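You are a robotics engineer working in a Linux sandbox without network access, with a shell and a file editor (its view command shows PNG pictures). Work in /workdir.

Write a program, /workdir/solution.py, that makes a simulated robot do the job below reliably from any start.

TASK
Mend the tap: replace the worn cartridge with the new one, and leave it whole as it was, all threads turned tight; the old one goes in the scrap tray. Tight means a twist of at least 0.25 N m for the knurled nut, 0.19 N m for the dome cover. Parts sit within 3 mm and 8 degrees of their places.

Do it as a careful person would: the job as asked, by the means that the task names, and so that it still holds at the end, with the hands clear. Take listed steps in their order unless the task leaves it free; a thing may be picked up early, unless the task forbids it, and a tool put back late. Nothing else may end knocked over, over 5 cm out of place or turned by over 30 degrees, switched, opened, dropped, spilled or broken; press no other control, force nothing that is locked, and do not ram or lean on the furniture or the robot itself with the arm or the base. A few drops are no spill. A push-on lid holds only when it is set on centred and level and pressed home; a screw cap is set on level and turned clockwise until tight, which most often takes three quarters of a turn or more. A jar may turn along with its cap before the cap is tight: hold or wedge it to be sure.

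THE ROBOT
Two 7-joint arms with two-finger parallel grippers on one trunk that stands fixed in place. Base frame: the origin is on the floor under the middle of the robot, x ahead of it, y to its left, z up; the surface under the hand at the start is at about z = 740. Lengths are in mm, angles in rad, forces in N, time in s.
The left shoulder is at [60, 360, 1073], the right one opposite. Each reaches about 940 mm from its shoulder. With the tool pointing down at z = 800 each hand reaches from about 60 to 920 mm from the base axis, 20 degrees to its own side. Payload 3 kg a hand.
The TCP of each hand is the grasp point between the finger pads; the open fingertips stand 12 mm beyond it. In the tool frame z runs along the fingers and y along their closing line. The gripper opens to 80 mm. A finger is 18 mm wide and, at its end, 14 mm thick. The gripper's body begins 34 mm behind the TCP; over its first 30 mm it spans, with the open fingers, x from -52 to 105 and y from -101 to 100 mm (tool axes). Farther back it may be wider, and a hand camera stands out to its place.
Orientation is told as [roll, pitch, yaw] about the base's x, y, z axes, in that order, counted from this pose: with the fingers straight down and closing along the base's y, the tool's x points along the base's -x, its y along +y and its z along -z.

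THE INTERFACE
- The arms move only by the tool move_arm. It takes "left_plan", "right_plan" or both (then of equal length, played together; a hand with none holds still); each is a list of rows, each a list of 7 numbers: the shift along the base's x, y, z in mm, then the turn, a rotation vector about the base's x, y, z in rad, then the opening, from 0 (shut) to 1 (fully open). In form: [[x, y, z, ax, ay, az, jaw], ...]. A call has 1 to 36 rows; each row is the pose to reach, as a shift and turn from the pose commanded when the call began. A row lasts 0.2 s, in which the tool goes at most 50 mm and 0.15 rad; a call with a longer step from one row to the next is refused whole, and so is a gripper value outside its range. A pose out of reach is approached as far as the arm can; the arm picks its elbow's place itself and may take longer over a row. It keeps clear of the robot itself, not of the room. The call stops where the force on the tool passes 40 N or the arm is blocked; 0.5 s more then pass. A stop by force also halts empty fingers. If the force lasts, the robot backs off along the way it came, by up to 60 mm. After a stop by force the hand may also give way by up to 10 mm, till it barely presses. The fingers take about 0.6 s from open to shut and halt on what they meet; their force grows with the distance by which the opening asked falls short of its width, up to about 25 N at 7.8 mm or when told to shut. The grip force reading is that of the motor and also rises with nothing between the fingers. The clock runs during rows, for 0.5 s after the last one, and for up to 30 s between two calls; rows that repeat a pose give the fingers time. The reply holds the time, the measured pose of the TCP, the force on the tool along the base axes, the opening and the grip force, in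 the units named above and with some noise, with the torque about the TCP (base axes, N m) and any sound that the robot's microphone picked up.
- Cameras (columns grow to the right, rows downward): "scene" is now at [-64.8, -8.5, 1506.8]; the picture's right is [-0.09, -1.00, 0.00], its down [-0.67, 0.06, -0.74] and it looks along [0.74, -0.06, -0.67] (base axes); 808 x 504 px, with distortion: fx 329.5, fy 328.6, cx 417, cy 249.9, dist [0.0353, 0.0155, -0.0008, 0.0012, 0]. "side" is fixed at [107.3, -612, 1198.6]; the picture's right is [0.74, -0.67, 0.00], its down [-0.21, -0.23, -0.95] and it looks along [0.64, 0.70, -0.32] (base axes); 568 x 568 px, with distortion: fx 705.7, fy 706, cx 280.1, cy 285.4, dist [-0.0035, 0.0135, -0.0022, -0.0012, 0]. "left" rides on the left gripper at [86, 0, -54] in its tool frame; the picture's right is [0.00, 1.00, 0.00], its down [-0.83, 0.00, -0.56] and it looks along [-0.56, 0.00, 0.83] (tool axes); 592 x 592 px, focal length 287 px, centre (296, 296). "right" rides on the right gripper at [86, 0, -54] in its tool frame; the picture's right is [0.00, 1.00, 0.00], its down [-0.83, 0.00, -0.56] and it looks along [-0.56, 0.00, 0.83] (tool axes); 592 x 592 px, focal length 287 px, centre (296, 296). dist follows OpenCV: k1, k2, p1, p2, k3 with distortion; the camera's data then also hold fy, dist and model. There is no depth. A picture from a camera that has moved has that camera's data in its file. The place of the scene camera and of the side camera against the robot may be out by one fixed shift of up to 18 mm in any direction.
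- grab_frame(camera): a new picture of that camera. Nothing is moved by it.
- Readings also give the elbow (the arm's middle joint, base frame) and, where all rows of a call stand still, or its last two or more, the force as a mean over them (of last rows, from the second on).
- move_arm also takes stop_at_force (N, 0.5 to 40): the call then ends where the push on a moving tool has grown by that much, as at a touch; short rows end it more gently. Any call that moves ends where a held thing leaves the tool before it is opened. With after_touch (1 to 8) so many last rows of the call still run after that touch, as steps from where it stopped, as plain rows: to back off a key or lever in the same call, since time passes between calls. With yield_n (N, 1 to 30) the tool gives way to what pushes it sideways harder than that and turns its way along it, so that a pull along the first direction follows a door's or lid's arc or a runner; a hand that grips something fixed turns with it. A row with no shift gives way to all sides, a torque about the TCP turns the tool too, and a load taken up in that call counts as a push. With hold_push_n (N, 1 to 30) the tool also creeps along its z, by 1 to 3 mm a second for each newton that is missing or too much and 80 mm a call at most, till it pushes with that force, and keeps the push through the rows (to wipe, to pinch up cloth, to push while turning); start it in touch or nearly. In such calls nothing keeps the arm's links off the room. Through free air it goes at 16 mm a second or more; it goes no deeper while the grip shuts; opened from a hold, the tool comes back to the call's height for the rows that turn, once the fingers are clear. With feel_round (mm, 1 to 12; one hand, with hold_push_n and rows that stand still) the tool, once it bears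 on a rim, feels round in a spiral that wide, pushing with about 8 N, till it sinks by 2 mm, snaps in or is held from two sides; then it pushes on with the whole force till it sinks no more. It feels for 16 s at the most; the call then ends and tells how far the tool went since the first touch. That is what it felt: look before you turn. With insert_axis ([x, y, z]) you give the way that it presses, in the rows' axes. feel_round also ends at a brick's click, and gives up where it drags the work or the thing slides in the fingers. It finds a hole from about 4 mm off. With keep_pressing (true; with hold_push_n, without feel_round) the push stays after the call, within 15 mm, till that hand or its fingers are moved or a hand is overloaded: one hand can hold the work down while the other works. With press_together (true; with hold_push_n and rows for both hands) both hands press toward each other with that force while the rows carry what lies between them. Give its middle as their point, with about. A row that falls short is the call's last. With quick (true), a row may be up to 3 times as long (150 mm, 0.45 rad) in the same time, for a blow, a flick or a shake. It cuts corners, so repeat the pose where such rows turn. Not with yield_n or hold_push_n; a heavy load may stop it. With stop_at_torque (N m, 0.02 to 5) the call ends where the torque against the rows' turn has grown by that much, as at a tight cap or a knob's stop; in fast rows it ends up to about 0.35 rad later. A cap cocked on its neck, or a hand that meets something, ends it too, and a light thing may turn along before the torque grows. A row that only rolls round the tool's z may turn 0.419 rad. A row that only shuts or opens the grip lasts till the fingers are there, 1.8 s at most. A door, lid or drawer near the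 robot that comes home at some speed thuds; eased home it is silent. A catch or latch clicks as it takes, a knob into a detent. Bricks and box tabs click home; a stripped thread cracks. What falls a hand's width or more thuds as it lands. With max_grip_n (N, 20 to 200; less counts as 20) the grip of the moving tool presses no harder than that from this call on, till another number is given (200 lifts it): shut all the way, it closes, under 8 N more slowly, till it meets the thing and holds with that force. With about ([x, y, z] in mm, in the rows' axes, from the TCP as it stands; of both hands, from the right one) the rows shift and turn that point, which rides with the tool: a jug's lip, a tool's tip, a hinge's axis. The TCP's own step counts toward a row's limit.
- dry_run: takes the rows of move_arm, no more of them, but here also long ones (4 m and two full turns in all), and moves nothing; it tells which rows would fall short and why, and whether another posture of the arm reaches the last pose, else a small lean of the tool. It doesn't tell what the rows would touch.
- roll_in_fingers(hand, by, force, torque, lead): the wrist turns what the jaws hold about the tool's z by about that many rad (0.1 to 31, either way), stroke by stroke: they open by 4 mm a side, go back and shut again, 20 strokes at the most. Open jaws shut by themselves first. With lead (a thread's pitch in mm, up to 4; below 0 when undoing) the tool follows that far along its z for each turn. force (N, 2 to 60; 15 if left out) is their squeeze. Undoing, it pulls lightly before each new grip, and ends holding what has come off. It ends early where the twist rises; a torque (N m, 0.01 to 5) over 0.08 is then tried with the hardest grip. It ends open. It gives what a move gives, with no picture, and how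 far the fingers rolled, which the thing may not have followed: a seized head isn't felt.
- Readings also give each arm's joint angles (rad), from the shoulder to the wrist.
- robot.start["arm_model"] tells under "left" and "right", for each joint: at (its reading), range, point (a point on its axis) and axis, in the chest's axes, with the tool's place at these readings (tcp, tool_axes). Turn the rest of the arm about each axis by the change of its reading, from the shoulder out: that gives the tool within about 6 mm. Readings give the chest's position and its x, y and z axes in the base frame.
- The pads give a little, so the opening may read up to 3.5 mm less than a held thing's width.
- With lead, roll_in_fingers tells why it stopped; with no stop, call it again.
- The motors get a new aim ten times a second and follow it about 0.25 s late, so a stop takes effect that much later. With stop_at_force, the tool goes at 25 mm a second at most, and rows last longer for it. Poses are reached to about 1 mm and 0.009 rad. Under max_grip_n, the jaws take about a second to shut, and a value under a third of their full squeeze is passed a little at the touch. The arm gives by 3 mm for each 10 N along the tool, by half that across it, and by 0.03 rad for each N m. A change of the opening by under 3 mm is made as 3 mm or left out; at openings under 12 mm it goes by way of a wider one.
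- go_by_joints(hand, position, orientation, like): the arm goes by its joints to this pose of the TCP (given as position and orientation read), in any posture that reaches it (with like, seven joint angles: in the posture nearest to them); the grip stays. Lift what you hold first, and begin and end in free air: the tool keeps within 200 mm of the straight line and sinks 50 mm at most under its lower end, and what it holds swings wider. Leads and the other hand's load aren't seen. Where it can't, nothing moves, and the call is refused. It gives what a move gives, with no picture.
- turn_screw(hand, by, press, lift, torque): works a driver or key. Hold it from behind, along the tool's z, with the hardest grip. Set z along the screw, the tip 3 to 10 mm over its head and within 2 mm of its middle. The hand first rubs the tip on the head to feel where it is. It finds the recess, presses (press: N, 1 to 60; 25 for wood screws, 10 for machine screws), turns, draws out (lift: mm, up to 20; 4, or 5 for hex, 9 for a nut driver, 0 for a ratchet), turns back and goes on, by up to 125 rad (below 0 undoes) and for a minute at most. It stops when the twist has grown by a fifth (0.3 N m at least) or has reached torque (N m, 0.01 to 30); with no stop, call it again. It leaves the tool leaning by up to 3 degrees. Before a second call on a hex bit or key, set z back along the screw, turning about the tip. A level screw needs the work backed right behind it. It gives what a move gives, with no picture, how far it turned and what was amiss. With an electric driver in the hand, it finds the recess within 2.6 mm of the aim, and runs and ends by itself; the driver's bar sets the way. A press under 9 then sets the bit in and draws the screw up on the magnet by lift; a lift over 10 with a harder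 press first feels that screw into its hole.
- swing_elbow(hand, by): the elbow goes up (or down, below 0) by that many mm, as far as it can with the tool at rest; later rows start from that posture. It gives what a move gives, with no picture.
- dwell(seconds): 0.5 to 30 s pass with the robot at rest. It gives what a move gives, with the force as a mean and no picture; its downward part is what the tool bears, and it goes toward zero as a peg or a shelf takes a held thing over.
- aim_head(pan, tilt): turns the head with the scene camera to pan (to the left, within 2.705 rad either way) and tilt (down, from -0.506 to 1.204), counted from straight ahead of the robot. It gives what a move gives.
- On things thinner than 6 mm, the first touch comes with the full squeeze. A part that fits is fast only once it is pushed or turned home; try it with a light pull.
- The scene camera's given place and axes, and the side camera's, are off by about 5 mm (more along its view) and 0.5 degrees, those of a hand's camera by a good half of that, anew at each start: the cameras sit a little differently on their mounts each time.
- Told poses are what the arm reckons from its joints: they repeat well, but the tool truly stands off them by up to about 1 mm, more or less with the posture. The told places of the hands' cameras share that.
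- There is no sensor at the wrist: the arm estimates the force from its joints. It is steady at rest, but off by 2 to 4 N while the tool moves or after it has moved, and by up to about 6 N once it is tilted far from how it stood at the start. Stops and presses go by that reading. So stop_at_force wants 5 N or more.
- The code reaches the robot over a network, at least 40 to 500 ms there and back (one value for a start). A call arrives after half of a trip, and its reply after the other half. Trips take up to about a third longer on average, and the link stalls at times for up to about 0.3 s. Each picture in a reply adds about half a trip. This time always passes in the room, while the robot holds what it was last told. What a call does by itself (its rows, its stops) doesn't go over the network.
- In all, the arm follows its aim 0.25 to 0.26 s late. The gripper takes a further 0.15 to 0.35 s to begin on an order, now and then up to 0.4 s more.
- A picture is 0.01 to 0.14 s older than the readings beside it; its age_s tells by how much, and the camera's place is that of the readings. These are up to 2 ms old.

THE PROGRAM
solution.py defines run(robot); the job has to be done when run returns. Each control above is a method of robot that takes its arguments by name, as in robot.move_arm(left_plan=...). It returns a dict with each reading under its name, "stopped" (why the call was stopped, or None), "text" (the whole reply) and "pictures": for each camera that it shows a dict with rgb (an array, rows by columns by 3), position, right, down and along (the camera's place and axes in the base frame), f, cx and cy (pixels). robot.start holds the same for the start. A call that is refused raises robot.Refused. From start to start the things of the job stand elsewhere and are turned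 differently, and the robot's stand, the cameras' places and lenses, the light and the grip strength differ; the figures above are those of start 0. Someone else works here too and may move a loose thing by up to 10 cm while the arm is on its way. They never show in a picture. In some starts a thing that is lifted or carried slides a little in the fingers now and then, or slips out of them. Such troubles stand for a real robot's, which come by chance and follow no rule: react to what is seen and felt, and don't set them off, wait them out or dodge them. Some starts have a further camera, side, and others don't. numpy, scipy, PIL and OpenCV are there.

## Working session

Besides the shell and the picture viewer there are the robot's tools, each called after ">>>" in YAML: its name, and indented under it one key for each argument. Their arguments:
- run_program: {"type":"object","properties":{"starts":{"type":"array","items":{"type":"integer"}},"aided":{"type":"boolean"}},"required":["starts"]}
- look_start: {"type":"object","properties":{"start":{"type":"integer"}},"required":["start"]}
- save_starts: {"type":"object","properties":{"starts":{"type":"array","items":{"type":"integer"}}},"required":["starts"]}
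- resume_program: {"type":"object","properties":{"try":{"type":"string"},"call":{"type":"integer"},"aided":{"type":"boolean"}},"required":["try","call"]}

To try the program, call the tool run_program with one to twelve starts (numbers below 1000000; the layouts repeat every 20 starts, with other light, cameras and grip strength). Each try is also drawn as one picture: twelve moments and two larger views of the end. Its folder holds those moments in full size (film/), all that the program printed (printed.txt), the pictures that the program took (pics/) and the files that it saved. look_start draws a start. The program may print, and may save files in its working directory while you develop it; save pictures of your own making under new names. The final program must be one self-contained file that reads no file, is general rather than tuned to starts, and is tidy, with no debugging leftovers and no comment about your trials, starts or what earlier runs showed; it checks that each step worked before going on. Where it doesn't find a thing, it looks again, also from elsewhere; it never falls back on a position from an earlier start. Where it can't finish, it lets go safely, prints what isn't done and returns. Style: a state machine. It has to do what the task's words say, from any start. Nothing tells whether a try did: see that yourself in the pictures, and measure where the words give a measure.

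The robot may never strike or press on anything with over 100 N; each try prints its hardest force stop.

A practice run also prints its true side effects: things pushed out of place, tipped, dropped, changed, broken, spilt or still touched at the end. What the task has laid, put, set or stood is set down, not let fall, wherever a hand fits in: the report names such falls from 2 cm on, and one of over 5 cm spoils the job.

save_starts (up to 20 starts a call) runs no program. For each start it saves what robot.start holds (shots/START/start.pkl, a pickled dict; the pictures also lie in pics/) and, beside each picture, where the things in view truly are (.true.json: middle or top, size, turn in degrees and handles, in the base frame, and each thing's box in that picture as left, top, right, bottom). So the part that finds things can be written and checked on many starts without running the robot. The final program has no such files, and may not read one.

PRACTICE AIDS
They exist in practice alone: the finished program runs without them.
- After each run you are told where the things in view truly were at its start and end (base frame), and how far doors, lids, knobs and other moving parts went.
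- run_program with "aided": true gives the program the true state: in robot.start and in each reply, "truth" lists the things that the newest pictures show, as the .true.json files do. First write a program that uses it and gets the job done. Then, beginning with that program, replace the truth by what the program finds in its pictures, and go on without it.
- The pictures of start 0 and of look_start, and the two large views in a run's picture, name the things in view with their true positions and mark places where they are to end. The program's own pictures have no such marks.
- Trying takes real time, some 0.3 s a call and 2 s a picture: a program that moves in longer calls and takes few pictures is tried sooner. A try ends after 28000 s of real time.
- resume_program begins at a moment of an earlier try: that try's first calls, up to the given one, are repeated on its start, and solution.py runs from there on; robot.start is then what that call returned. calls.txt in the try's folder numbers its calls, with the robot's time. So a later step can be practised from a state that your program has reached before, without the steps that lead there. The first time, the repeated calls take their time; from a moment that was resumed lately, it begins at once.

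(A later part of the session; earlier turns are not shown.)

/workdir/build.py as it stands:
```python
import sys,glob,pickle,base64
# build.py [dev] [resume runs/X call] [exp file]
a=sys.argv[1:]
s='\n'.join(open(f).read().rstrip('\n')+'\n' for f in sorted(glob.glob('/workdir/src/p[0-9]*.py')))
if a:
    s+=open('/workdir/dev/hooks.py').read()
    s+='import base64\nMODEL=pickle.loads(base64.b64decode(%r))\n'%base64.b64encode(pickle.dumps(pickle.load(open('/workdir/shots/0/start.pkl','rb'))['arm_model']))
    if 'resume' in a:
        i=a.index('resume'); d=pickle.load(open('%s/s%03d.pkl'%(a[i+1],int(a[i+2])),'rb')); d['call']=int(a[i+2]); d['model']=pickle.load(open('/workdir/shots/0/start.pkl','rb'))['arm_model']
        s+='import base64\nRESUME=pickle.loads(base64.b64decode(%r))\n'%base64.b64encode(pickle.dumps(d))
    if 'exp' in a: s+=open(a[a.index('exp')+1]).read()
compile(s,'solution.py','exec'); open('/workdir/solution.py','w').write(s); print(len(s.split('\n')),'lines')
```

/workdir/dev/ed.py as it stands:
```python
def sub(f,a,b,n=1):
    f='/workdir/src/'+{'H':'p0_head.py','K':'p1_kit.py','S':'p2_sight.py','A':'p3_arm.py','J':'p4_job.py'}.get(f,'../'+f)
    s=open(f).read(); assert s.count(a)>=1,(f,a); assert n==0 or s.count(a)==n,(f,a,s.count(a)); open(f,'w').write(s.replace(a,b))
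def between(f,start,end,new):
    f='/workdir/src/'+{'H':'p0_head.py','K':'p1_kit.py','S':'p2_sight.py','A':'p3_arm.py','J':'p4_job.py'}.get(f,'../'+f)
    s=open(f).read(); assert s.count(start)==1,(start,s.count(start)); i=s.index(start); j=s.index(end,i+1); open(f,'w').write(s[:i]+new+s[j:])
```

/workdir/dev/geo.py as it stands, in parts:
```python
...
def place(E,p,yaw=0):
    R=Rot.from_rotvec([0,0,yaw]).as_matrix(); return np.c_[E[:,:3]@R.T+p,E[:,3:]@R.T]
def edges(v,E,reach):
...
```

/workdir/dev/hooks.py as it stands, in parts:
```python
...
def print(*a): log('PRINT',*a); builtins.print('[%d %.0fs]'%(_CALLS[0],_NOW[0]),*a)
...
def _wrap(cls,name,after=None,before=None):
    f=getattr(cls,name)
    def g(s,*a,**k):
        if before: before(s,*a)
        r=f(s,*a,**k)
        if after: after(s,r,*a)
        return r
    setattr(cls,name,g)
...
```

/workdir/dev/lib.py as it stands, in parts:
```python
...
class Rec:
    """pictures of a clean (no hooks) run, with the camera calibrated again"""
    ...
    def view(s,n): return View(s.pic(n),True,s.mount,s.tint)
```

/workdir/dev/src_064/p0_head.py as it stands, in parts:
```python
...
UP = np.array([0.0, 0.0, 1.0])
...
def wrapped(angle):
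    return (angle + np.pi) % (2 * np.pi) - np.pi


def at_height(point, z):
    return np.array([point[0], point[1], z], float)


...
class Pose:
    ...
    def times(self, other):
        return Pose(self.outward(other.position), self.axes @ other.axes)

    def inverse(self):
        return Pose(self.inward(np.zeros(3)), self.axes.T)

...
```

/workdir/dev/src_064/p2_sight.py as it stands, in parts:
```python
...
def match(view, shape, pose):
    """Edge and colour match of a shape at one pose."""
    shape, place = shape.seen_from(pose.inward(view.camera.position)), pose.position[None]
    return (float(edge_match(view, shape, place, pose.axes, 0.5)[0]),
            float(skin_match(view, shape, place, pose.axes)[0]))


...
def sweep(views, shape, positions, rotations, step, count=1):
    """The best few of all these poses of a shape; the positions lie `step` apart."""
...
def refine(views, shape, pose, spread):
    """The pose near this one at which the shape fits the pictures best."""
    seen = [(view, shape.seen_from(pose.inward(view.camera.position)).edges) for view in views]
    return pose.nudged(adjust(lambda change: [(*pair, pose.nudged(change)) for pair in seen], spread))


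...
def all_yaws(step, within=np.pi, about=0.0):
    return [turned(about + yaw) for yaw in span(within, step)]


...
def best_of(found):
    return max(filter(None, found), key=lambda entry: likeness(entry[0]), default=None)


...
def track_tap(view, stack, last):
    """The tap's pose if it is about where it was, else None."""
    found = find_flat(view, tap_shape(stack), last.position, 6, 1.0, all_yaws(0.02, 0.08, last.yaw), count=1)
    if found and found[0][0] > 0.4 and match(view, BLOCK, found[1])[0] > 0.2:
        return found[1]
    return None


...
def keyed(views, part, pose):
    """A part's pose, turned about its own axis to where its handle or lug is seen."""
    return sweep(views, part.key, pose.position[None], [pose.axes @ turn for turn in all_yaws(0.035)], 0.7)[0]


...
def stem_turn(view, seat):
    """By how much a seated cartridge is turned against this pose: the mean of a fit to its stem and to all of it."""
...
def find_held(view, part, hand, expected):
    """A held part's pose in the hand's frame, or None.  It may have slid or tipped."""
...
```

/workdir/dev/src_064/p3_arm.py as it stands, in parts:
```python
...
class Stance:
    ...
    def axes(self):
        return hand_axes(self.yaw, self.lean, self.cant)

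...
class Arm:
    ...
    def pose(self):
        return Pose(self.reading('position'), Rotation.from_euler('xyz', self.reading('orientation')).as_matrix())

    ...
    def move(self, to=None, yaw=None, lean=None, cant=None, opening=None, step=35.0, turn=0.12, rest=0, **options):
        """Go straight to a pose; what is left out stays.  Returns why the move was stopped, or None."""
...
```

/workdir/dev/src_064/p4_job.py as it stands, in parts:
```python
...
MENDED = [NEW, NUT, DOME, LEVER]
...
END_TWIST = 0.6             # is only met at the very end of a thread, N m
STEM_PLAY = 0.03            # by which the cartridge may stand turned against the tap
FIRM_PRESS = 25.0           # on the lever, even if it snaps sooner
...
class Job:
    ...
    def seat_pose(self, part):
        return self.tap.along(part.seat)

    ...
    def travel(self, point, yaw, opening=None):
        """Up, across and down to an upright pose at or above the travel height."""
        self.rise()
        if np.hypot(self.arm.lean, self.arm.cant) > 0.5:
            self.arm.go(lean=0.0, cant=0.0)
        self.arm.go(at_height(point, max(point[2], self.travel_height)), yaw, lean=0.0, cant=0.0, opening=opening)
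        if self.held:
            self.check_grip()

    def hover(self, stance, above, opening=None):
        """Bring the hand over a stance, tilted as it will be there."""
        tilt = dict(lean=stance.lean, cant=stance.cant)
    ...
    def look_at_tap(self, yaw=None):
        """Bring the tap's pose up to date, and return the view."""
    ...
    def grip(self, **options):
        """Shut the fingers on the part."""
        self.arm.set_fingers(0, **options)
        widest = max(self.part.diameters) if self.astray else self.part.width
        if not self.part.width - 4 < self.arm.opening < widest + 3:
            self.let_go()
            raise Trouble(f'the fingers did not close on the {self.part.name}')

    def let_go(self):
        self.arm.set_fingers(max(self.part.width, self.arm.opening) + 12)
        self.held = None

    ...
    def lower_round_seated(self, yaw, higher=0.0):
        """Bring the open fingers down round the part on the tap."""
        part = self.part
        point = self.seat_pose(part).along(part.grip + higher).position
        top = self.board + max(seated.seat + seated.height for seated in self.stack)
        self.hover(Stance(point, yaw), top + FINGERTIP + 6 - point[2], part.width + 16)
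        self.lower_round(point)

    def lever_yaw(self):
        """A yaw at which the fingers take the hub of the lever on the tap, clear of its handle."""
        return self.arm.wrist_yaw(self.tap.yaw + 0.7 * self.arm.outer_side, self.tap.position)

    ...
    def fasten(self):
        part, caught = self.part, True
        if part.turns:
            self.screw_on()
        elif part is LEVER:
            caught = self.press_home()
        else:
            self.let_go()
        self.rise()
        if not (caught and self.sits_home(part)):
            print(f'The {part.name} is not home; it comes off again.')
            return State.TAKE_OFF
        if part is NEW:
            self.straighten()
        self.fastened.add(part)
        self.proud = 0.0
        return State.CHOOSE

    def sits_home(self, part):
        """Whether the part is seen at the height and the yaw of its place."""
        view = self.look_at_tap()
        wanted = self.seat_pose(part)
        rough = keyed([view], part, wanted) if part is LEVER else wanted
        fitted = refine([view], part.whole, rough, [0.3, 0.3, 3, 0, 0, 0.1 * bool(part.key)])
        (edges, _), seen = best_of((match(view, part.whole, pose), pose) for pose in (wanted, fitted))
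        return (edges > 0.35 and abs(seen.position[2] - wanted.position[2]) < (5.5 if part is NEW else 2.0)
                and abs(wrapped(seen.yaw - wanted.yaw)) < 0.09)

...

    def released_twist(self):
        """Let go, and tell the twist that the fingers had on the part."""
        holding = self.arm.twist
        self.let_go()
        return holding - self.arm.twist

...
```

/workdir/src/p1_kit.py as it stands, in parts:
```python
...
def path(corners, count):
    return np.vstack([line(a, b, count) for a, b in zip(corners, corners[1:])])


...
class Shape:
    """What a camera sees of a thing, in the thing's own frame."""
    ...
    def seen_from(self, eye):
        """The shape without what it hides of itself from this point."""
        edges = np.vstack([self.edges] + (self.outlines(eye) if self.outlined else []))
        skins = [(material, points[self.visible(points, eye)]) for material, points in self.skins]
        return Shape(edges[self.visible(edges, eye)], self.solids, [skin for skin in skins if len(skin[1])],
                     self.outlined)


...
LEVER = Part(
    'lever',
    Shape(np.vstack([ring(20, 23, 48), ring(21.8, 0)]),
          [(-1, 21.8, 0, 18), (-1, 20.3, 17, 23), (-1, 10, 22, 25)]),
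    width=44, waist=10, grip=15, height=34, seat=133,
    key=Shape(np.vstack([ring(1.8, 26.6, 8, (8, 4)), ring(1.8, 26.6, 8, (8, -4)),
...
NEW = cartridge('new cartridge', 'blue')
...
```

```bash
cd /workdir && cat > /tmp/hy.py <<'E'
exec(open('/workdir/dev/lib.py').read())
K=int(sys.argv[1])
runs=sorted(os.path.basename(r) for p in ('064_*','051_*','052_*') for r in glob.glob('/workdir/runs/'+p))
runs=[r for r in runs if r not in('052_start107','052_start110')]
first=['064_start125','051_start100','064_start118']; runs=first+[r for r in runs[::-1] if r not in first]
CAM=Pose(np.array([-86,0,54.]),np.c_[[0,1,0],[.83,0,.56],[.56,0,-.83]]); CAM=Pose(CAM.position,Rotation.from_matrix(CAM.axes).as_matrix())
def fine(view,pose,reach):
    key=Shape(LEVER.key.edges[np.hypot(*LEVER.key.edges[:,:2].T)<reach],LEVER.shape.solids)
    p,=sweep([view],key,pose.position[None],[pose.axes@t for t in all_yaws(0.01,0.15)],0.5)
    return p,match(view,key,p)[0]
t0=time.time(); out={}
for run in runs[K::2]:
    if time.time()-t0>400: break
    try: r=Rec(run)
    except Exception as e: print(run,'fail',e); continue
    vf=r.view(r.names[-1]); tap=track_tap(vf,MENDED,r.tap) or r.tap
    seat=Pose(at_height(tap.position,752.2+LEVER.seat),tap.axes); fin=refine([vf],LEVER.whole,keyed([vf],LEVER,seat),[.3,.3,3,0,0,.1])
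    v=r.view(r.names[-2]); hand=v.told.times(CAM.inverse())
    exp=Pose(hand.position-LEVER.grip*UP,tap.axes).seen_from(hand)
    h=find_held(v,LEVER,hand,exp)
    if h is None: print(run,'not held',r.names[-3:],hand.position); continue
    P=hand.times(h); out[run]=(r.names[-2],r.mount,r.tint,P.position,P.axes,fin.yaw)
    print(run,'final %.1f'%np.degrees(wrapped(fin.yaw-tap.yaw)),'held yaw in hand %.0f'%np.degrees(h.yaw),*['| r%d %.1f q%.2f'%(k,np.degrees(wrapped(p.yaw-tap.yaw)),q) for k in (40,70,110) for p,q in [fine(v,P,k)]],flush=True)
pickle.dump(out,open('/tmp/hy%d.pkl'%K,'wb'))
E
export OMP_NUM_THREADS=1; python /tmp/hy.py 0 > /tmp/h0.txt 2>&1 & python /tmp/hy.py 1 > /tmp/h1.txt 2>&1; wait; cat /tmp/h0.txt /tmp/h1.txt
```

```text
064_start125 final -3.6 held yaw in hand 17 | r40 -1.7 q0.77 | r70 -3.4 q0.66 | r110 -3.4 q0.45
064_start118 final 2.1 held yaw in hand -18 | r40 1.1 q0.87 | r70 -0.6 q0.74 | r110 -0.6 q0.50
064_start126 final -1.4 held yaw in hand -0 | r40 -0.6 q0.88 | r70 -0.6 q0.71 | r110 -0.6 q0.48
064_start123 final 0.0 held yaw in hand -1 | r40 -2.3 q0.86 | r70 -1.7 q0.76 | r110 -1.7 q0.52
064_start121 final -0.5 held yaw in hand -17 | r40 -3.4 q0.69 | r70 -2.3 q0.52 | r110 -2.3 q0.35
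064_start119 final 0.3 held yaw in hand 0 | r40 -1.1 q0.83 | r70 -1.1 q0.68 | r110 -1.1 q0.46
064_start116 final 0.1 held yaw in hand -34 | r40 -4.0 q0.87 | r70 -2.9 q0.73 | r110 -2.9 q0.50
052_start114 final -0.3 held yaw in hand -17 | r40 -2.9 q0.92 | r70 -1.1 q0.80 | r110 -1.1 q0.55
052_start112 final 0.2 held yaw in hand -17 | r40 -2.9 q0.77 | r70 -2.9 q0.73 | r110 -2.9 q0.50
052_start109 final -0.1 held yaw in hand -17 | r40 -3.4 q0.72 | r70 -1.7 q0.58 | r110 -1.7 q0.40
052_start106 final 0.1 held yaw in hand -0 | r40 -0.0 q0.91 | r70 -0.0 q0.73 | r110 -0.0 q0.50
052_start104 final -0.1 held yaw in hand -34 | r40 -2.9 q0.82 | r70 -2.9 q0.73 | r110 -2.9 q0.50
051_start98 final -0.1 held yaw in hand -17 | r40 -2.3 q0.63 | r70 -1.7 q0.66 | r110 -1.7 q0.45
051_start96 final 0.2 held yaw in hand -34 | r40 -4.0 q0.78 | r70 -1.1 q0.62 | r110 -1.1 q0.42
051_start94 final -0.2 held yaw in hand -18 | r40 -3.4 q0.83 | r70 -2.9 q0.73 | r110 -2.9 q0.50
051_start92 final -0.0 held yaw in hand -17 | r40 -2.3 q0.86 | r70 -2.3 q0.74 | r110 -2.3 q0.50
051_start102 final -0.7 held yaw in hand -17 | r40 -0.6 q0.77 | r70 -0.6 q0.54 | r110 -0.6 q0.37
051_start100 final 3.9 held yaw in hand -18 | r40 1.1 q0.82 | r70 1.7 q0.68 | r110 1.7 q0.46
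064_start127 final -0.0 held yaw in hand 17 | r40 2.9 q0.84 | r70 -0.0 q0.74 | r110 -0.0 q0.51
064_start124 final -0.1 held yaw in hand -35 | r40 -4.0 q0.80 | r70 -3.4 q0.76 | r110 -3.4 q0.52
064_start122 final -0.0 held yaw in hand -18 | r40 -2.3 q0.88 | r70 -1.1 q0.71 | r110 -1.1 q0.48
064_start120 final 0.0 held yaw in hand -17 | r40 -4.0 q0.75 | r70 -2.9 q0.64 | r110 -2.9 q0.44
064_start117 final 0.3 held yaw in hand -18 | r40 -3.4 q0.78 | r70 -1.7 q0.67 | r110 -1.7 q0.45
052_start115 final -0.1 held yaw in hand -1 | r40 -1.7 q0.73 | r70 -1.7 q0.68 | r110 -1.7 q0.46
052_start113 final 0.1 held yaw in hand -17 | r40 -4.6 q0.67 | r70 -2.9 q0.60 | r110 -2.9 q0.41
052_start111 final 0.1 held yaw in hand 17 | r40 0.6 q0.91 | r70 0.6 q0.76 | r110 0.6 q0.52
052_start108 final -0.5 held yaw in hand -34 | r40 -3.5 q0.60 | r70 -1.8 q0.58 | r110 -2.3 q0.40
052_start105 final -0.2 held yaw in hand -17 | r40 -3.4 q0.80 | r70 -3.4 q0.61 | r110 -3.4 q0.41
051_start99 final -2.2 held yaw in hand -17 | r40 -2.9 q0.86 | r70 -2.9 q0.71 | r110 -2.9 q0.48
051_start97 final 0.3 held yaw in hand -17 | r40 -0.6 q0.93 | r70 -2.3 q0.83 | r110 -2.3 q0.57
051_start95 final 0.1 held yaw in hand -17 | r40 -2.9 q0.59 | r70 -2.3 q0.52 | r110 -2.3 q0.35
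051_start93 final -0.1 held yaw in hand -18 | r40 -4.0 q0.81 | r70 -2.9 q0.68 | r110 -2.9 q0.46
051_start103 final -0.0 held yaw in hand -35 | r40 -4.0 q0.64 | r70 -5.7 q0.63 | r110 -5.7 q0.43
051_start101 final -0.0 held yaw in hand -17 | r40 -4.0 q0.85 | r70 -3.4 q0.67 | r110 -3.4 q0.46
```

```bash
cd /workdir && python - <<'E'
exec(open('/tmp/ed.py').read())
between('J',"    def sits_home(self, part):","    def released_twist(self):",'''    def seen_in_seat(self):
        """How well the edges of the part on the tap are seen, and its pose."""
        part, view = self.part, self.look_at_tap()
        wanted = self.seat_pose(part)
        rough = keyed([view], part, wanted) if part is LEVER else wanted
        fitted = refine([view], part.whole, rough, [0.3, 0.3, 3, 0, 0, 0.1 * bool(part.key)])
        (edges, _), seen = best_of((match(view, part.whole, pose), pose) for pose in (wanted, fitted))
        return edges, seen

    def sits_home(self):
        """Whether the part is seen at the height and the yaw of its place."""
        edges, seen = self.seen_in_seat()
        miss = seen.seen_from(self.seat_pose(self.part))
        return edges > 0.35 and abs(miss.position[2]) < (5.5 if self.part is NEW else 2.0) and abs(miss.yaw) < 0.09

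    def turn_in_seat(self):
        """By how much the cartridge or the lever on the tap is turned against its place."""
        if self.part is NEW:
            return stem_turn(self.look_at_tap(), self.seat_pose(NEW))
        _, seen = self.seen_in_seat()
        return wrapped(seen.yaw - self.tap.yaw)

    def straighten(self):
        """Turn the cartridge or the lever to the middle of its play, while it is still loose in its seat."""
        arm = self.arm
        for _ in range(3):
            askew = self.turn_in_seat()
            if abs(askew) < MOST_ASKEW:
                return
            self.lower_round_seated(self.lever_yaw() if self.part is LEVER else arm.yaw)
            self.grip(max_grip_n=200)
            arm.move(yaw=arm.yaw - askew, rest=1)
            self.let_go()

''')
sub('J',"if not (caught and self.sits_home(part)):","if not (caught and self.sits_home()):")
sub('J',"STEM_PLAY = 0.03            # by which the cartridge may stand turned against the tap","MOST_ASKEW = 0.03           # by which the cartridge and the lever are left turned against the tap")
sub('J',"""        if self.held:
            self.let_go()
        for pull in""","""        if self.held:
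            self.let_go()
            if not self.snapped:
                self.straighten()
        for pull in""")
E
sed -n 82,121p src/p0_head.py; cat > dev/x16.py <<'E'
# seat the lever askew
def _exp(job,first):
    fy=Job.fitting_yaw
    Job.fitting_yaw=lambda s: fy(s)+(SKEW if s.part is LEVER else 0)
    _wrap(Job,'turn_in_seat',lambda s,r:log('TURN %.1f true %s'%(np.degrees(r),_T['mixer lever']['yaw'] if 'mixer lever' in _T else None)))
    return first
EXPERIMENT=_exp; SKEW=0.065
E
grep -H "STATE SEAT lever" runs/056_start*/log.txt runs/049_start*/log.txt
```

```text
@dataclass(eq=False)
class Pose:
    position: np.ndarray
    axes: np.ndarray

    @property
    def yaw(self):
        return float(np.arctan2(self.axes[1, 0], self.axes[0, 0]))

    @property
    def tilt(self):
        return float(np.arccos(np.clip(self.axes[2, 2], -1, 1)))

    def outward(self, points):
        """From this frame into the base frame."""
        return np.asarray(points, float) @ self.axes.T + self.position

    def inward(self, points):
        """From the base frame into this frame."""
        return (np.asarray(points, float) - self.position) @ self.axes

    def along(self, distance):
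        """Shifted along its own z."""
        return Pose(self.outward(distance * UP), self.axes)

    def times(self, other):
        return Pose(self.outward(other.position), self.axes @ other.axes)

    def inverse(self):
        return Pose(self.inward(np.zeros(3)), self.axes.T)

    def seen_from(self, frame):
        return frame.inverse().times(self)

    def nudged(self, change):
        """Shifted by change[:3] and turned by change[3:], in the base's axes."""
        return Pose(self.position + change[:3],
                    Rotation.from_rotvec(change[3:6]).as_matrix() @ self.axes)

runs/056_start0/log.txt: 603 1130.9 STATE SEAT lever left
runs/056_start10/log.txt: 532  869.4 STATE SEAT lever left
runs/056_start12/log.txt: 504  708.4 STATE SEAT lever left
runs/056_start14/log.txt: 587  767.2 STATE SEAT lever left
runs/056_start15/log.txt: 608  886.1 STATE SEAT lever left
runs/056_start17/log.txt: 524  745.2 STATE SEAT lever left
runs/056_start19/log.txt:1428 2646.1 STATE SEAT lever right
runs/056_start19/log.txt:1467 2701.6 STATE SEAT lever right
runs/056_start3/log.txt: 476  789.5 STATE SEAT lever left
runs/056_start4/log.txt: 503  723.1 STATE SEAT lever left
runs/056_start7/log.txt: 508  805.9 STATE SEAT lever left
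runs/056_start7/log.txt: 693 1149.7 STATE SEAT lever left
runs/049_start0/log.txt: 586 1063.8 STATE SEAT lever left
runs/049_start1/log.txt: 536  830.2 STATE SEAT lever left
runs/049_start11/log.txt: 469  774.3 STATE SEAT lever left
runs/049_start13/log.txt: 598  816.2 STATE SEAT lever left
runs/049_start16/log.txt: 561  931.6 STATE SEAT lever left
runs/049_start18/log.txt: 455  675.6 STATE SEAT lever left
runs/049_start19/log.txt: 537  793.6 STATE SEAT lever left
runs/049_start2/log.txt: 509  730.0 STATE SEAT lever left
runs/049_start5/log.txt: 600  982.4 STATE SEAT lever left
runs/049_start6/log.txt: 479  671.8 STATE SEAT lever left
runs/049_start8/log.txt: 524  742.9 STATE SEAT lever left
runs/049_start9/log.txt: 496  777.4 STATE SEAT lever left
```

```bash
cd /workdir && python build.py dev resume runs/056_start4 503 exp dev/x16.py
```

```text
2349 lines
```

>>> resume_program:
  try: "056_start4"
  call: 503
  aided: true

```text
start 4: the program ran to its end; ended at 790 s after 51 calls; force stops 0; side effects: none; picture: runs/065_start4/film.png
truly, at the start (base frame, mm): new cartridge middle [604.0, -46.0, 788.0], turned 177.0 degrees; dome cover middle [590.0, 95.0, 869.0], turned -90.0 degrees; mixer lever middle [551.0, 95.0, 902.0], turned -90.0 degrees; scrap top [570.0, -235.0, 756.0], turned -90.0 degrees; old mixer tap middle [526.0, 95.0, 810.0], turned -90.0 degrees; tap kit board middle [520.0, 95.0, 746.0], turned -90.0 degrees; scrap tray middle [570.0, -235.0, 766.0], turned -90.0 degrees; tap leaflet middle [800.0, 214.0, 873.0], turned -90.0 degrees
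truly, at the end (base frame, mm): new cartridge middle [589.0, 98.0, 866.0], turned -89.0 degrees; dome cover middle [589.0, 98.0, 869.0], turned 15.0 degrees; mixer lever middle [550.0, 97.0, 902.0], turned -89.0 degrees; worn cartridge middle [566.0, -233.0, 792.0], turned -130.0 degrees; scrap top [570.0, -235.0, 756.0], turned -90.0 degrees; folded work shorts middle [552.0, -536.0, 764.0], turned -89.0 degrees; folded work shorts middle [534.0, -551.0, 748.0], turned -91.0 degrees; scrap tray middle [570.0, -235.0, 766.0], turned -90.0 degrees
[554 790s] The tap is mended.
```

```bash
cd /workdir; cut -c1-210 runs/065_start4/log.txt
```

```text
 503    0.0 STATE SEAT lever left
 505  725.4    move l 7 [  0.    0.  173.1] 0.00  -> [530.6, 316.2, 952.7] [-0.003, 0.003, -0.977] F [1.0, -1.9, -0.8] Mz 0.16 op 43.3 42.3 
 506  730.0    move l 20 [  -9.7 -203.2    0. ] -2.38  -> [521.5, 113.0, 951.9] [-0.003, 0.005, 2.927] F [2.1, 1.2, -0.5] Mz 0.1 op 43.3 42.8 
 507  730.0    picture left
 507  730.0 TAP [588.9  97.3 752.4] yaw -179.8 tilt 0.0 ERR [-0.1  1.3  0.4] 0.2 truetilt 0 [0.8, 0.92]
 508  731.5    move l 2 [ 67.8 -15.6   0. ] 0.00  -> [589.4, 98.2, 952.7] [-0.003, 0.005, 2.929] F [-0.7, 0.2, -1.9] Mz 0.13 op 43.3 42.9 
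 509  732.5    move l 2 [  0.    0.  -26.6] 0.00  -> [588.7, 97.7, 925.5] [-0.003, 0.005, 2.929] F [0.5, -1.3, 0.9] Mz 0.18 op 43.3 42.7 
 510  732.5    picture left
 510  732.5 HELD lever True [ 1.6 -0.2  0.1] tilt 0.2 | [587.2  98.2 910.6] yaw -175.4 tilt 0.2 ERR [-0.   0.5  0.6] 0.6 truetilt 0
 511  733.9    move l 3 [ 1.6 -0.5 -6. ] 0.00  -> [590.7, 96.9, 919.6] [-0.003, 0.005, 2.929] F [0.7, -2.1, 2.2] Mz 0.13 op 43.3 42.2 
 512  737.3    move l 14 [  0.    0.  -20.8] 0.00 {'stop_at_force': 8} -> [591.1, 96.7, 901.9] [-0.004, 0.007, 2.929] F [-0.8, -0.1, 7.4] Mz 0.12 op 43.3 43.6 
 512  737.3 SINK True foot [ 0.7 -0.   0.6]
 512  737.3 STATE FASTEN lever left
 513  738.9    move l 2 [0. 0. 0.] 0.00  -> [591.1, 96.7, 901.9] [-0.004, 0.005, 2.929] F [0.4, -0.7, 3.6] Mz 0.14 op 56.2 0.0 
 515  740.2    move l 3 [ 0.   0.  53.4] 0.00  -> [590.7, 97.3, 952.0] [-0.004, 0.005, 2.929] F [1.7, -2.3, -1.2] Mz 0.15 op 56.2 0.1 
 516  741.5    move l 3 [-69.8  16.1   0. ] 0.00  -> [521.2, 113.2, 952.4] [-0.002, 0.007, 2.929] F [3.0, -1.0, -0.1] Mz 0.29 op 56.2 0.1 
 517  741.5    picture left
 517  741.5 TAP [588.5  97.4 752.4] yaw -179.7 tilt 0.0 ERR [-0.5  1.4  0.4] 0.3 truetilt 0 [0.54, 0.92]
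 517  741.5 TURN 3.6 true -86.0
 518  744.0    move l 8 [ 67.8 -15.4   0. ] 0.93  -> [589.0, 97.8, 952.6] [-0.007, 0.002, -2.424] F [1.2, 0.3, -0.1] Mz 0.09 op 60.1 0.2 
 519  744.8    move l 1 [  0.   0. -15.] 0.00  -> [589.1, 97.5, 937.7] [-0.005, 0.002, -2.428] F [1.5, -0.6, 3.6] Mz 0.1 op 60.1 0.1 
 520  747.4    move l 10 [  0.   0. -37.] 0.00 {'stop_at_force': 10} -> [589.2, 97.8, 900.5] [-0.005, 0.002, -2.429] F [1.5, 0.1, 0.7] Mz 0.09 op 60.1 0.0 
 521  749.3    move l 2 [0. 0. 0.] 0.00 {'max_grip_n': 200} -> [589.7, 97.6, 900.4] [-0.004, 0.003, -2.429] F [4.0, -0.6, 0.3] Mz 0.06 op 43.3 42.8 
 522  750.3    move l 2 [0. 0. 0.] -0.06  -> [589.6, 97.6, 900.4] [-0.002, 0.004, -2.489] F [3.8, -1.7, 2.4] Mz -0.02 op 43.3 42.9 
 523  751.7    move l 2 [0. 0. 0.] 0.00  -> [588.6, 97.5, 900.5] [-0.002, 0.004, -2.489] F [0.3, -0.7, 3.1] Mz -0.06 op 56.2 0.0 
 525  753.0    move l 3 [ 0.  0. 52.] 0.00  -> [589.2, 97.8, 952.5] [-0.002, 0.004, -2.489] F [1.2, 0.5, -1.0] Mz 0.16 op 56.2 0.0 
 526  754.0    move l 2 [-56.1 -41.9   0. ] 0.00  -> [532.0, 56.7, 951.6] [-0.002, 0.006, -2.489] F [2.0, -0.3, 0.0] Mz 0.15 op 56.2 0.0 
 527  754.8    move l 1 [ 0.4 -1.2  0.8] -0.01  -> [533.1, 54.5, 953.6] [0.007, -0.002, -2.498] F [-0.6, -1.8, -1.4] Mz 0.11 op 56.2 0.0 
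 528  754.8    picture left
 528  754.8 TAP [589.3  98.  752.4] yaw -179.6 tilt 0.0 ERR [ 0.3 -0.2  0.4] -0.6 truetilt 0 [0.73, 0.91]
 528  754.8 TURN 0.0 true -89.0
 529  756.9    move l 3 [56.9 42.5  0. ] 0.00  -> [590.1, 97.4, 953.1] [0.002, -0.005, -2.499] F [-0.3, -1.3, 0.5] Mz 0.15 op 0.0 31.3 
 530  758.1    move l 3 [  0.   0. -24.] 0.00  -> [590.0, 97.0, 929.6] [0.0, -0.005, -2.499] F [0.0, -0.7, 2.1] Mz 0.13 op 0.0 30.9 
 531  758.9    move l 1 [-0.7  1.  -1.2] -0.00  -> [589.4, 98.2, 928.0] [0.002, -0.005, -2.499] F [0.5, -1.6, 1.3] Mz 0.16 op 0.0 31.8 
 532  760.1    move l 3 [ 0.  0. -2.] 0.00  -> [589.5, 98.0, 925.8] [0.0, -0.005, -2.499] F [0.9, -0.6, 2.3] Mz 0.1 op 0.0 31.4 
 533  761.3    move l 3 [ 0.  0. -2.] 0.00  -> [589.8, 97.8, 925.6] [0.002, -0.003, -2.499] F [0.4, 0.3, 5.9] Mz 0.1 op 0.0 31.2 
 534  762.5    move l 3 [ 0.  0. -2.] 0.00  -> [590.2, 97.6, 925.6] [0.002, -0.003, -2.499] F [-0.4, 0.3, 7.9] Mz 0.11 op 0.0 30.9 
 535  763.7    move l 3 [ 0.  0. -2.] 0.00  -> [589.9, 97.7, 925.6] [0.007, 0.0, -2.499] F [1.0, -0.7, 11.2] Mz 0.1 op 0.0 31.0 
 536  764.9    move l 3 [ 0.  0. -2.] 0.00  -> [590.3, 97.4, 925.5] [0.003, 0.0, -2.499] F [-2.4, 2.2, 15.5] Mz 0.12 op 0.0 31.2 
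 537  766.1    move l 3 [ 0.  0. -2.] 0.00  -> [590.1, 97.5, 925.5] [0.007, 0.0, -2.5] F [-0.7, 1.3, 18.7] Mz 0.11 op 0.0 31.5 
 538  767.3    move l 3 [ 0.  0. -2.] 0.00  -> [590.1, 97.5, 925.4] [0.007, 0.002, -2.5] F [-1.6, 1.7, 22.6] Mz 0.11 op 0.0 31.3 
 539  768.5    move l 3 [ 0.  0. -2.] 0.00  -> [589.5, 97.4, 924.4] [0.005, 0.0, -2.499] F [-5.4, 2.3, 24.4] Mz 0.18 op 0.0 30.9 ['heard: snap']
 540  769.7    move l 3 [ 0.  0. -2.] 0.00  -> [589.5, 97.4, 924.4] [0.005, 0.001, -2.499] F [-6.7, 3.0, 28.6] Mz 0.16 op 0.0 31.3 
 541  772.1    move l 9 [ 0.  0. 35.] 0.00  -> [589.0, 98.3, 945.1] [0.003, -0.002, -2.499] F [2.2, 0.9, -1.4] Mz 0.11 op 0.0 31.9 
 542  772.9    move l 1 [0. 0. 7.] 0.00  -> [589.2, 98.2, 952.1] [0.003, -0.002, -2.499] F [2.6, 0.4, 0.8] Mz 0.09 op 0.0 31.6 
 543  774.2    move l 1 [0. 0. 0.] 0.07  -> [589.3, 98.6, 952.0] [0.003, -0.002, -2.438] F [2.3, -1.2, -0.7] Mz 0.19 op 60.1 0.1 
 544  775.0    move l 1 [  0.   0. -15.] 0.00  -> [589.8, 98.6, 937.1] [0.003, -0.004, -2.438] F [-1.4, -0.1, 3.0] Mz 0.13 op 60.1 0.1 
 545  777.6    move l 10 [  0.   0. -37.] 0.00 {'stop_at_force': 10} -> [589.3, 98.7, 900.2] [0.003, -0.002, -2.438] F [0.8, 0.8, 2.9] Mz 0.24 op 60.1 0.0 
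 546  779.5    move l 2 [0. 0. 0.] 0.00 {'max_grip_n': 200} -> [590.2, 97.8, 900.3] [0.002, 0.002, -2.44] F [4.3, -1.2, 3.2] Mz 0.23 op 43.3 42.5 
 547  780.7    move l 3 [0. 0. 2.] 0.00  -> [590.1, 97.8, 900.3] [0.002, 0.002, -2.44] F [5.9, -2.3, -1.0] Mz 0.22 op 43.3 43.1 
 548  781.5    move l 1 [ 0.  0. -2.] 0.00  -> [590.1, 97.8, 900.3] [0.002, 0.002, -2.44] F [4.6, -1.7, 3.3] Mz 0.23 op 43.3 42.9 
 549  782.7    move l 2 [0. 0. 0.] 0.00  -> [589.2, 98.1, 900.3] [0.002, 0.002, -2.44] F [1.6, 0.3, 1.7] Mz 0.22 op 56.6 0.0 
 550  783.9    move l 3 [ 0.  0. 52.] 0.00  -> [589.1, 98.1, 952.5] [0.002, 0.002, -2.44] F [2.8, 0.5, -0.9] Mz -0.03 op 56.6 0.0 
 550  783.9 PULL 2.0 True ' snap'
 552  785.3    move l 3 [-53.2 -45.5   0. ] 0.00  -> [536.4, 53.3, 952.1] [0.003, 0.004, -2.44] F [1.9, -1.5, 0.4] Mz 0.22 op 56.6 0.1 
 553  785.3    picture left
 553  785.3 TAP [589.1  97.7 752.4] yaw -179.6 tilt 0.0 ERR [ 0.1 -0.5  0.4] -0.6 truetilt 0 [0.71, 0.91]
 553  785.3 STATE CHOOSE lever left
 553  785.3 STATE WITHDRAW lever left
 554  790.5    move l 21 [-136.1  433.4  140. ] 2.43  -> [400.2, 485.8, 1091.8] [0.002, 0.0, 0.003] F [1.1, -1.1, -1.2] Mz 0.2 op 80.0 0.0 
 554  790.5 PRINT The tap is mended.
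 554  790.5 END cpu 1
```

```bash
cd /workdir && python build.py && awk 'length>120' solution.py; grep -n "STEM_PLAY\|sits_home\|truth\|pickle\|open(" solution.py; cp solution.py dev/solution_066.py; mkdir -p dev/src_066; cp src/*.py dev/src_066/; md5sum solution.py
```

```text
2229 lines
2045:        if not (caught and self.sits_home()):
2063:    def sits_home(self):
3443db0ca8b8673a840bc07667f91fa5  solution.py
```

>>> run_program:
  starts: [128,129,130,131,132,133,134,135,136,137,138,139]

```text
start 128: the program ran to its end; ended at 780 s after 552 calls; force stops 0; side effects: none; picture: runs/066_start128/film.png
truly, at the start (base frame, mm): new cartridge middle [572.0, -47.0, 788.0], turned 48.0 degrees; dome cover middle [590.0, 145.0, 869.0], turned -90.0 degrees; mixer lever middle [551.0, 145.0, 902.0], turned -90.0 degrees; scrap top [570.0, -185.0, 756.0], turned -90.0 degrees; scrap tray middle [570.0, -185.0, 766.0], turned -90.0 degrees; old mixer tap middle [526.0, 145.0, 810.0], turned -90.0 degrees; tap kit board middle [520.0, 145.0, 746.0], turned -90.0 degrees
truly, at the end (base frame, mm): new cartridge middle [590.0, 147.0, 866.0], turned -89.0 degrees; dome cover middle [591.0, 147.0, 869.0], turned 26.0 degrees; mixer lever middle [551.0, 146.0, 902.0], turned -89.0 degrees; worn cartridge middle [567.0, -182.0, 792.0], turned -125.0 degrees; scrap top [570.0, -185.0, 756.0], turned -90.0 degrees; folded work shorts middle [552.0, -486.0, 764.0], turned -89.0 degrees; folded work shorts middle [534.0, -501.0, 748.0], turned -91.0 degrees
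The knurled nut is tight at 0.64 N m.
The dome cover is tight at 0.87 N m.
The tap is mended.

start 129: the program ran to its end; ended at 820 s after 539 calls; force stops 0; side effects: none; picture: runs/066_start129/film.png
truly, at the start (base frame, mm): new cartridge middle [688.0, -99.0, 788.0], turned -125.0 degrees; dome cover middle [690.0, 95.0, 869.0], turned -90.0 degrees; mixer lever middle [651.0, 95.0, 902.0], turned -90.0 degrees; scrap top [670.0, -235.0, 756.0], turned -90.0 degrees; old mixer tap middle [626.0, 95.0, 810.0], turned -90.0 degrees; scrap tray middle [670.0, -235.0, 766.0], turned -90.0 degrees; tap kit board middle [620.0, 95.0, 746.0], turned -90.0 degrees
truly, at the end (base frame, mm): new cartridge middle [690.0, 96.0, 866.0], turned -90.0 degrees; dome cover middle [691.0, 96.0, 869.0], turned 15.0 degrees; mixer lever middle [652.0, 96.0, 902.0], turned -90.0 degrees; worn cartridge middle [669.0, -235.0, 792.0], turned -126.0 degrees; scrap top [671.0, -235.0, 756.0], turned -90.0 degrees; folded work shorts middle [652.0, -536.0, 764.0], turned -89.0 degrees; folded work shorts middle [634.0, -550.0, 748.0], turned -91.0 degrees
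The knurled nut is tight at 0.65 N m.
The dome cover is tight at 0.80 N m.
The tap is mended.

start 130: the program ran to its end; ended at 923 s after 585 calls; force stops 0; side effects: none; picture: runs/066_start130/film.png
truly, at the start (base frame, mm): new cartridge middle [528.0, 85.0, 788.0], turned -132.0 degrees; dome cover middle [640.0, 245.0, 869.0], turned -90.0 degrees; mixer lever middle [601.0, 245.0, 902.0], turned -90.0 degrees; scrap top [620.0, -85.0, 756.0], turned -90.0 degrees; old mixer tap middle [576.0, 245.0, 810.0], turned -90.0 degrees; scrap tray middle [620.0, -85.0, 766.0], turned -90.0 degrees; tap kit board middle [570.0, 245.0, 746.0], turned -90.0 degrees; grey work shorts middle [849.0, -29.0, 773.0], its own corners (two of the hem, then the upper outer ends) [[803.0, -19.0, 741.0], [812.0, -148.0, 741.0], [916.0, -148.0, 746.0], [942.0, 1.0, 742.0]], the middle of its top edge [869.0, -105.0, 741.0], 18% lying open
truly, at the end (base frame, mm): new cartridge middle [642.0, 245.0, 866.0], turned -91.0 degrees; dome cover middle [643.0, 245.0, 869.0], turned 16.0 degrees; mixer lever middle [604.0, 246.0, 902.0], turned -91.0 degrees; worn cartridge middle [621.0, -83.0, 792.0], turned -136.0 degrees; scrap top [621.0, -85.0, 756.0], turned -90.0 degrees; folded work shorts middle [602.0, -386.0, 764.0], turned -89.0 degrees; folded work shorts middle [584.0, -401.0, 748.0], turned -91.0 degrees
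The knurled nut is tight at 0.55 N m.
The dome cover is tight at 0.72 N m.
The tap is mended.

start 131: the program ran to its end; ended at 821 s after 514 calls; force stops 0; side effects: none; picture: runs/066_start131/film.png
truly, at the start (base frame, mm): new cartridge middle [610.0, 29.0, 788.0], turned -74.0 degrees; dome cover middle [590.0, 195.0, 869.0], turned -90.0 degrees; mixer lever middle [551.0, 195.0, 902.0], turned -90.0 degrees; scrap top [495.0, -70.0, 756.0], turned 76.0 degrees; scrap tray middle [495.0, -70.0, 766.0], turned 76.0 degrees; grey work shorts middle [799.0, -79.0, 773.0], its own corners (two of the hem, then the upper outer ends) [[753.0, -69.0, 741.0], [762.0, -198.0, 741.0], [866.0, -198.0, 746.0], [892.0, -49.0, 742.0]], the middle of its top edge [819.0, -155.0, 741.0], 18% lying open; old mixer tap middle [526.0, 195.0, 810.0], turned -90.0 degrees; tap kit board middle [520.0, 195.0, 746.0], turned -90.0 degrees
truly, at the end (base frame, mm): new cartridge middle [591.0, 196.0, 866.0], turned -90.0 degrees; dome cover middle [592.0, 196.0, 869.0], turned 17.0 degrees; mixer lever middle [553.0, 197.0, 902.0], turned -91.0 degrees; worn cartridge middle [496.0, -68.0, 792.0], turned -142.0 degrees; scrap top [496.0, -70.0, 756.0], turned 76.0 degrees; folded work shorts middle [552.0, -436.0, 764.0], turned -89.0 degrees; folded work shorts middle [534.0, -451.0, 748.0], turned -91.0 degrees
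The knurled nut is tight at 0.60 N m.
The dome cover is tight at 0.71 N m.
The tap is mended.

start 132: the program ran to its end; ended at 697 s after 505 calls; force stops 0; side effects: none; picture: runs/066_start132/film.png
truly, at the start (base frame, mm): new cartridge middle [483.0, 34.0, 788.0], turned 92.0 degrees; dome cover middle [640.0, 195.0, 869.0], turned -90.0 degrees; mixer lever middle [601.0, 195.0, 902.0], turned -90.0 degrees; scrap top [582.0, 0.0, 756.0], turned 90.0 degrees; scrap tray middle [582.0, 0.0, 766.0], turned 90.0 degrees; old mixer tap middle [576.0, 195.0, 810.0], turned -90.0 degrees; tap kit board middle [570.0, 195.0, 746.0], turned -90.0 degrees
truly, at the end (base frame, mm): new cartridge middle [639.0, 195.0, 866.0], turned -91.0 degrees; dome cover middle [640.0, 194.0, 869.0], turned 17.0 degrees; mixer lever middle [600.0, 193.0, 902.0], turned -88.0 degrees; worn cartridge middle [580.0, 2.0, 792.0], turned -132.0 degrees; scrap top [582.0, 0.0, 756.0], turned 90.0 degrees; folded work shorts middle [602.0, -436.0, 764.0], turned -89.0 degrees; folded work shorts middle [584.0, -451.0, 748.0], turned -91.0 degrees
The knurled nut is tight at 0.68 N m.
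The dome cover is tight at 0.68 N m.
PICK_UP: the lever is no longer where it was
The tap is mended.

start 133: the program ran to its end; ended at 793 s after 527 calls; force stops 0; side effects: none; picture: runs/066_start133/film.png
truly, at the start (base frame, mm): new cartridge middle [465.0, -184.0, 788.0], turned -12.0 degrees; dome cover middle [640.0, 45.0, 869.0], turned -90.0 degrees; mixer lever middle [601.0, 45.0, 902.0], turned -90.0 degrees; scrap top [579.0, -144.0, 756.0], turned 83.0 degrees; scrap tray middle [579.0, -144.0, 766.0], turned 83.0 degrees; grey work shorts middle [849.0, -229.0, 773.0], its own corners (two of the hem, then the upper outer ends) [[803.0, -219.0, 741.0], [812.0, -348.0, 741.0], [916.0, -348.0, 746.0], [942.0, -199.0, 742.0]], the middle of its top edge [869.0, -305.0, 741.0], 18% lying open; folded work shorts middle [602.0, -586.0, 764.0], turned -89.0 degrees; old mixer tap middle [576.0, 45.0, 810.0], turned -90.0 degrees; folded work shorts middle [584.0, -601.0, 748.0], turned -91.0 degrees
truly, at the end (base frame, mm): new cartridge middle [642.0, 43.0, 866.0], turned -91.0 degrees; dome cover middle [642.0, 42.0, 869.0], turned 38.0 degrees; mixer lever middle [603.0, 43.0, 902.0], turned -91.0 degrees; worn cartridge middle [579.0, -142.0, 792.0], turned -129.0 degrees; scrap top [579.0, -145.0, 756.0], turned 83.0 degrees; folded work shorts middle [602.0, -586.0, 764.0], turned -89.0 degrees; folded work shorts middle [584.0, -601.0, 748.0], turned -91.0 degrees
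The knurled nut is tight at 0.70 N m.
The dome cover is tight at 0.81 N m.
The tap is mended.

start 134: the program ran to its end; ended at 798 s after 547 calls; force stops 0; side effects: none; picture: runs/066_start134/film.png
truly, at the start (base frame, mm): new cartridge middle [549.0, 69.0, 788.0], turned -43.0 degrees; dome cover middle [690.0, 245.0, 869.0], turned -90.0 degrees; mixer lever middle [651.0, 245.0, 902.0], turned -90.0 degrees; scrap top [670.0, -85.0, 756.0], turned -90.0 degrees; scrap tray middle [670.0, -85.0, 766.0], turned -90.0 degrees; old mixer tap middle [626.0, 245.0, 810.0], turned -90.0 degrees; tap kit board middle [620.0, 245.0, 746.0], turned -90.0 degrees
truly, at the end (base frame, mm): new cartridge middle [692.0, 244.0, 866.0], turned -91.0 degrees; dome cover middle [693.0, 243.0, 869.0], turned 12.0 degrees; mixer lever middle [653.0, 243.0, 902.0], turned -90.0 degrees; worn cartridge middle [663.0, -79.0, 792.0], turned -125.0 degrees; scrap top [670.0, -86.0, 756.0], turned -90.0 degrees; folded work shorts middle [652.0, -386.0, 764.0], turned -89.0 degrees; folded work shorts middle [634.0, -401.0, 748.0], turned -91.0 degrees
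The knurled nut is tight at 0.62 N m.
The dome cover is tight at 1.03 N m.
The tap is mended.

start 135: the program ran to its end; ended at 3898 s after 1012 calls; force stops 0; side effects: mt lever on the floor; picture: runs/066_start135/film.png
truly, at the start (base frame, mm): new cartridge middle [502.0, -138.0, 788.0], turned 141.0 degrees; dome cover middle [640.0, 45.0, 869.0], turned -90.0 degrees; mixer lever middle [601.0, 45.0, 902.0], turned -90.0 degrees; scrap top [620.0, -285.0, 756.0], turned -90.0 degrees; old mixer tap middle [576.0, 45.0, 810.0], turned -90.0 degrees; tap kit board middle [570.0, 45.0, 746.0], turned -90.0 degrees; scrap tray middle [620.0, -285.0, 766.0], turned -90.0 degrees
truly, at the end (base frame, mm): new cartridge middle [502.0, -138.0, 788.0], turned 141.0 degrees; dome cover middle [640.0, 45.0, 869.0], turned -90.0 degrees; mixer lever middle [480.0, 397.0, 13.0], turned 82.0 degrees; worn cartridge middle [639.0, 45.0, 866.0], turned -90.0 degrees; scrap top [620.0, -285.0, 756.0], turned -90.0 degrees; folded work shorts middle [602.0, -586.0, 764.0], turned -89.0 degrees; folded work shorts middle [584.0, -601.0, 748.0], turned -91.0 degrees; scrap tray middle [620.0, -285.0, 766.0], turned -90.0 degrees
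PUT_DOWN: a part has slipped out of the left hand
CHECK_PLACE: the lever is not to be found
CHECK_PLACE: the lever is not to be found
CHECK_PLACE: the lever is not to be found
CHECK_PLACE: the lever is not to be found
CHECK_PLACE: the lever is not to be found
CHECK_PLACE: the lever is not to be found
Not done: the new cartridge is not fast in its place; the knurled nut is not fast in its place; the dome cover is not fast in its place; the lever is not fast in its place; the worn cartridge is not in the scrap tray.

start 136: the program ran to its end; ended at 919 s after 584 calls; force stops 0; side effects: none; picture: runs/066_start136/film.png
truly, at the start (base frame, mm): new cartridge middle [419.0, -59.0, 788.0], turned 125.0 degrees; dome cover middle [540.0, 95.0, 869.0], turned -90.0 degrees; mixer lever middle [501.0, 95.0, 902.0], turned -90.0 degrees; scrap top [440.0, -185.0, 756.0], turned -87.0 degrees; grey work shorts middle [749.0, -179.0, 773.0], its own corners (two of the hem, then the upper outer ends) [[703.0, -169.0, 741.0], [712.0, -298.0, 741.0], [816.0, -298.0, 746.0], [842.0, -149.0, 742.0]], the middle of its top edge [769.0, -255.0, 741.0], 18% lying open; scrap tray middle [440.0, -185.0, 766.0], turned -87.0 degrees; old mixer tap middle [476.0, 95.0, 810.0], turned -90.0 degrees; tap kit board middle [470.0, 95.0, 746.0], turned -90.0 degrees
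truly, at the end (base frame, mm): new cartridge middle [541.0, 97.0, 866.0], turned -89.0 degrees; dome cover middle [542.0, 97.0, 869.0], turned 17.0 degrees; mixer lever middle [503.0, 96.0, 902.0], turned -88.0 degrees; worn cartridge middle [437.0, -182.0, 792.0], turned -130.0 degrees; scrap top [441.0, -185.0, 756.0], turned -87.0 degrees; folded work shorts middle [502.0, -536.0, 764.0], turned -89.0 degrees; folded work shorts middle [484.0, -551.0, 748.0], turned -91.0 degrees
The knurled nut is tight at 0.66 N m.
PUT_DOWN: a part has slipped out of the left hand
The dome cover is tight at 0.71 N m.
SEAT: the lever has slid in the fingers
The tap is mended.

start 137: the program ran to its end; ended at 945 s after 620 calls; force stops 0; side effects: none; picture: runs/066_start137/film.png
truly, at the start (base frame, mm): new cartridge middle [520.0, 21.0, 788.0], turned -136.0 degrees; dome cover middle [690.0, 245.0, 869.0], turned -90.0 degrees; mixer lever middle [651.0, 245.0, 902.0], turned -90.0 degrees; scrap top [658.0, 29.0, 756.0], turned 79.0 degrees; scrap tray middle [658.0, 29.0, 766.0], turned 79.0 degrees; folded work shorts middle [652.0, -386.0, 764.0], turned -89.0 degrees; folded work shorts middle [634.0, -400.0, 748.0], turned -91.0 degrees
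truly, at the end (base frame, mm): new cartridge middle [687.0, 246.0, 866.0], turned -88.0 degrees; dome cover middle [689.0, 246.0, 869.0], turned 20.0 degrees; mixer lever middle [649.0, 246.0, 902.0], turned -90.0 degrees; worn cartridge middle [658.0, 31.0, 792.0], turned -148.0 degrees; scrap top [658.0, 29.0, 756.0], turned 79.0 degrees; folded work shorts middle [652.0, -386.0, 764.0], turned -89.0 degrees; folded work shorts middle [634.0, -400.0, 748.0], turned -91.0 degrees
The knurled nut is tight at 0.65 N m.
The dome cover is tight at 0.97 N m.
SEAT: a part has slipped out of the left hand
HAND_OVER: a part has slipped out of the left hand
The tap is mended.

start 138: the program ran to its end; ended at 763 s after 496 calls; force stops 0; side effects: none; picture: runs/066_start138/film.png
truly, at the start (base frame, mm): new cartridge middle [688.0, -10.0, 788.0], turned 157.0 degrees; dome cover middle [690.0, 195.0, 869.0], turned -90.0 degrees; mixer lever middle [651.0, 195.0, 902.0], turned -90.0 degrees; scrap top [670.0, -135.0, 756.0], turned -90.0 degrees; scrap tray middle [670.0, -135.0, 766.0], turned -90.0 degrees; old mixer tap middle [626.0, 195.0, 810.0], turned -90.0 degrees; tap kit board middle [620.0, 195.0, 746.0], turned -90.0 degrees; folded work shorts middle [652.0, -436.0, 764.0], turned -89.0 degrees; tap leaflet middle [897.0, 311.0, 873.0], turned -90.0 degrees
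truly, at the end (base frame, mm): new cartridge middle [691.0, 194.0, 866.0], turned -90.0 degrees; dome cover middle [692.0, 194.0, 869.0], turned 11.0 degrees; mixer lever middle [653.0, 194.0, 902.0], turned -91.0 degrees; worn cartridge middle [653.0, -125.0, 792.0], turned -52.0 degrees; scrap top [670.0, -135.0, 756.0], turned -90.0 degrees; folded work shorts middle [652.0, -436.0, 764.0], turned -89.0 degrees; folded work shorts middle [634.0, -450.0, 748.0], turned -91.0 degrees
The knurled nut is tight at 0.72 N m.
The dome cover is tight at 1.12 N m.
The tap is mended.

start 139: the program ran to its end; ended at 847 s after 545 calls; force stops 0; side effects: none; picture: runs/066_start139/film.png
truly, at the start (base frame, mm): new cartridge middle [552.0, -157.0, 788.0], turned 135.0 degrees; dome cover middle [690.0, 95.0, 869.0], turned -90.0 degrees; mixer lever middle [651.0, 95.0, 902.0], turned -90.0 degrees; scrap top [687.0, -138.0, 756.0], turned -161.0 degrees; old mixer tap middle [626.0, 95.0, 810.0], turned -90.0 degrees; tap kit board middle [620.0, 95.0, 746.0], turned -90.0 degrees; scrap tray middle [687.0, -138.0, 766.0], turned -161.0 degrees
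truly, at the end (base frame, mm): new cartridge middle [690.0, 94.0, 866.0], turned -90.0 degrees; dome cover middle [692.0, 94.0, 869.0], turned 15.0 degrees; mixer lever middle [652.0, 95.0, 902.0], turned -91.0 degrees; worn cartridge middle [682.0, -140.0, 792.0], turned -91.0 degrees; scrap top [687.0, -138.0, 756.0], turned -161.0 degrees; folded work shorts middle [652.0, -536.0, 764.0], turned -89.0 degrees; folded work shorts middle [634.0, -551.0, 748.0], turned -91.0 degrees
The knurled nut is tight at 0.61 N m.
The dome cover is tight at 0.89 N m.
The tap is mended.
```

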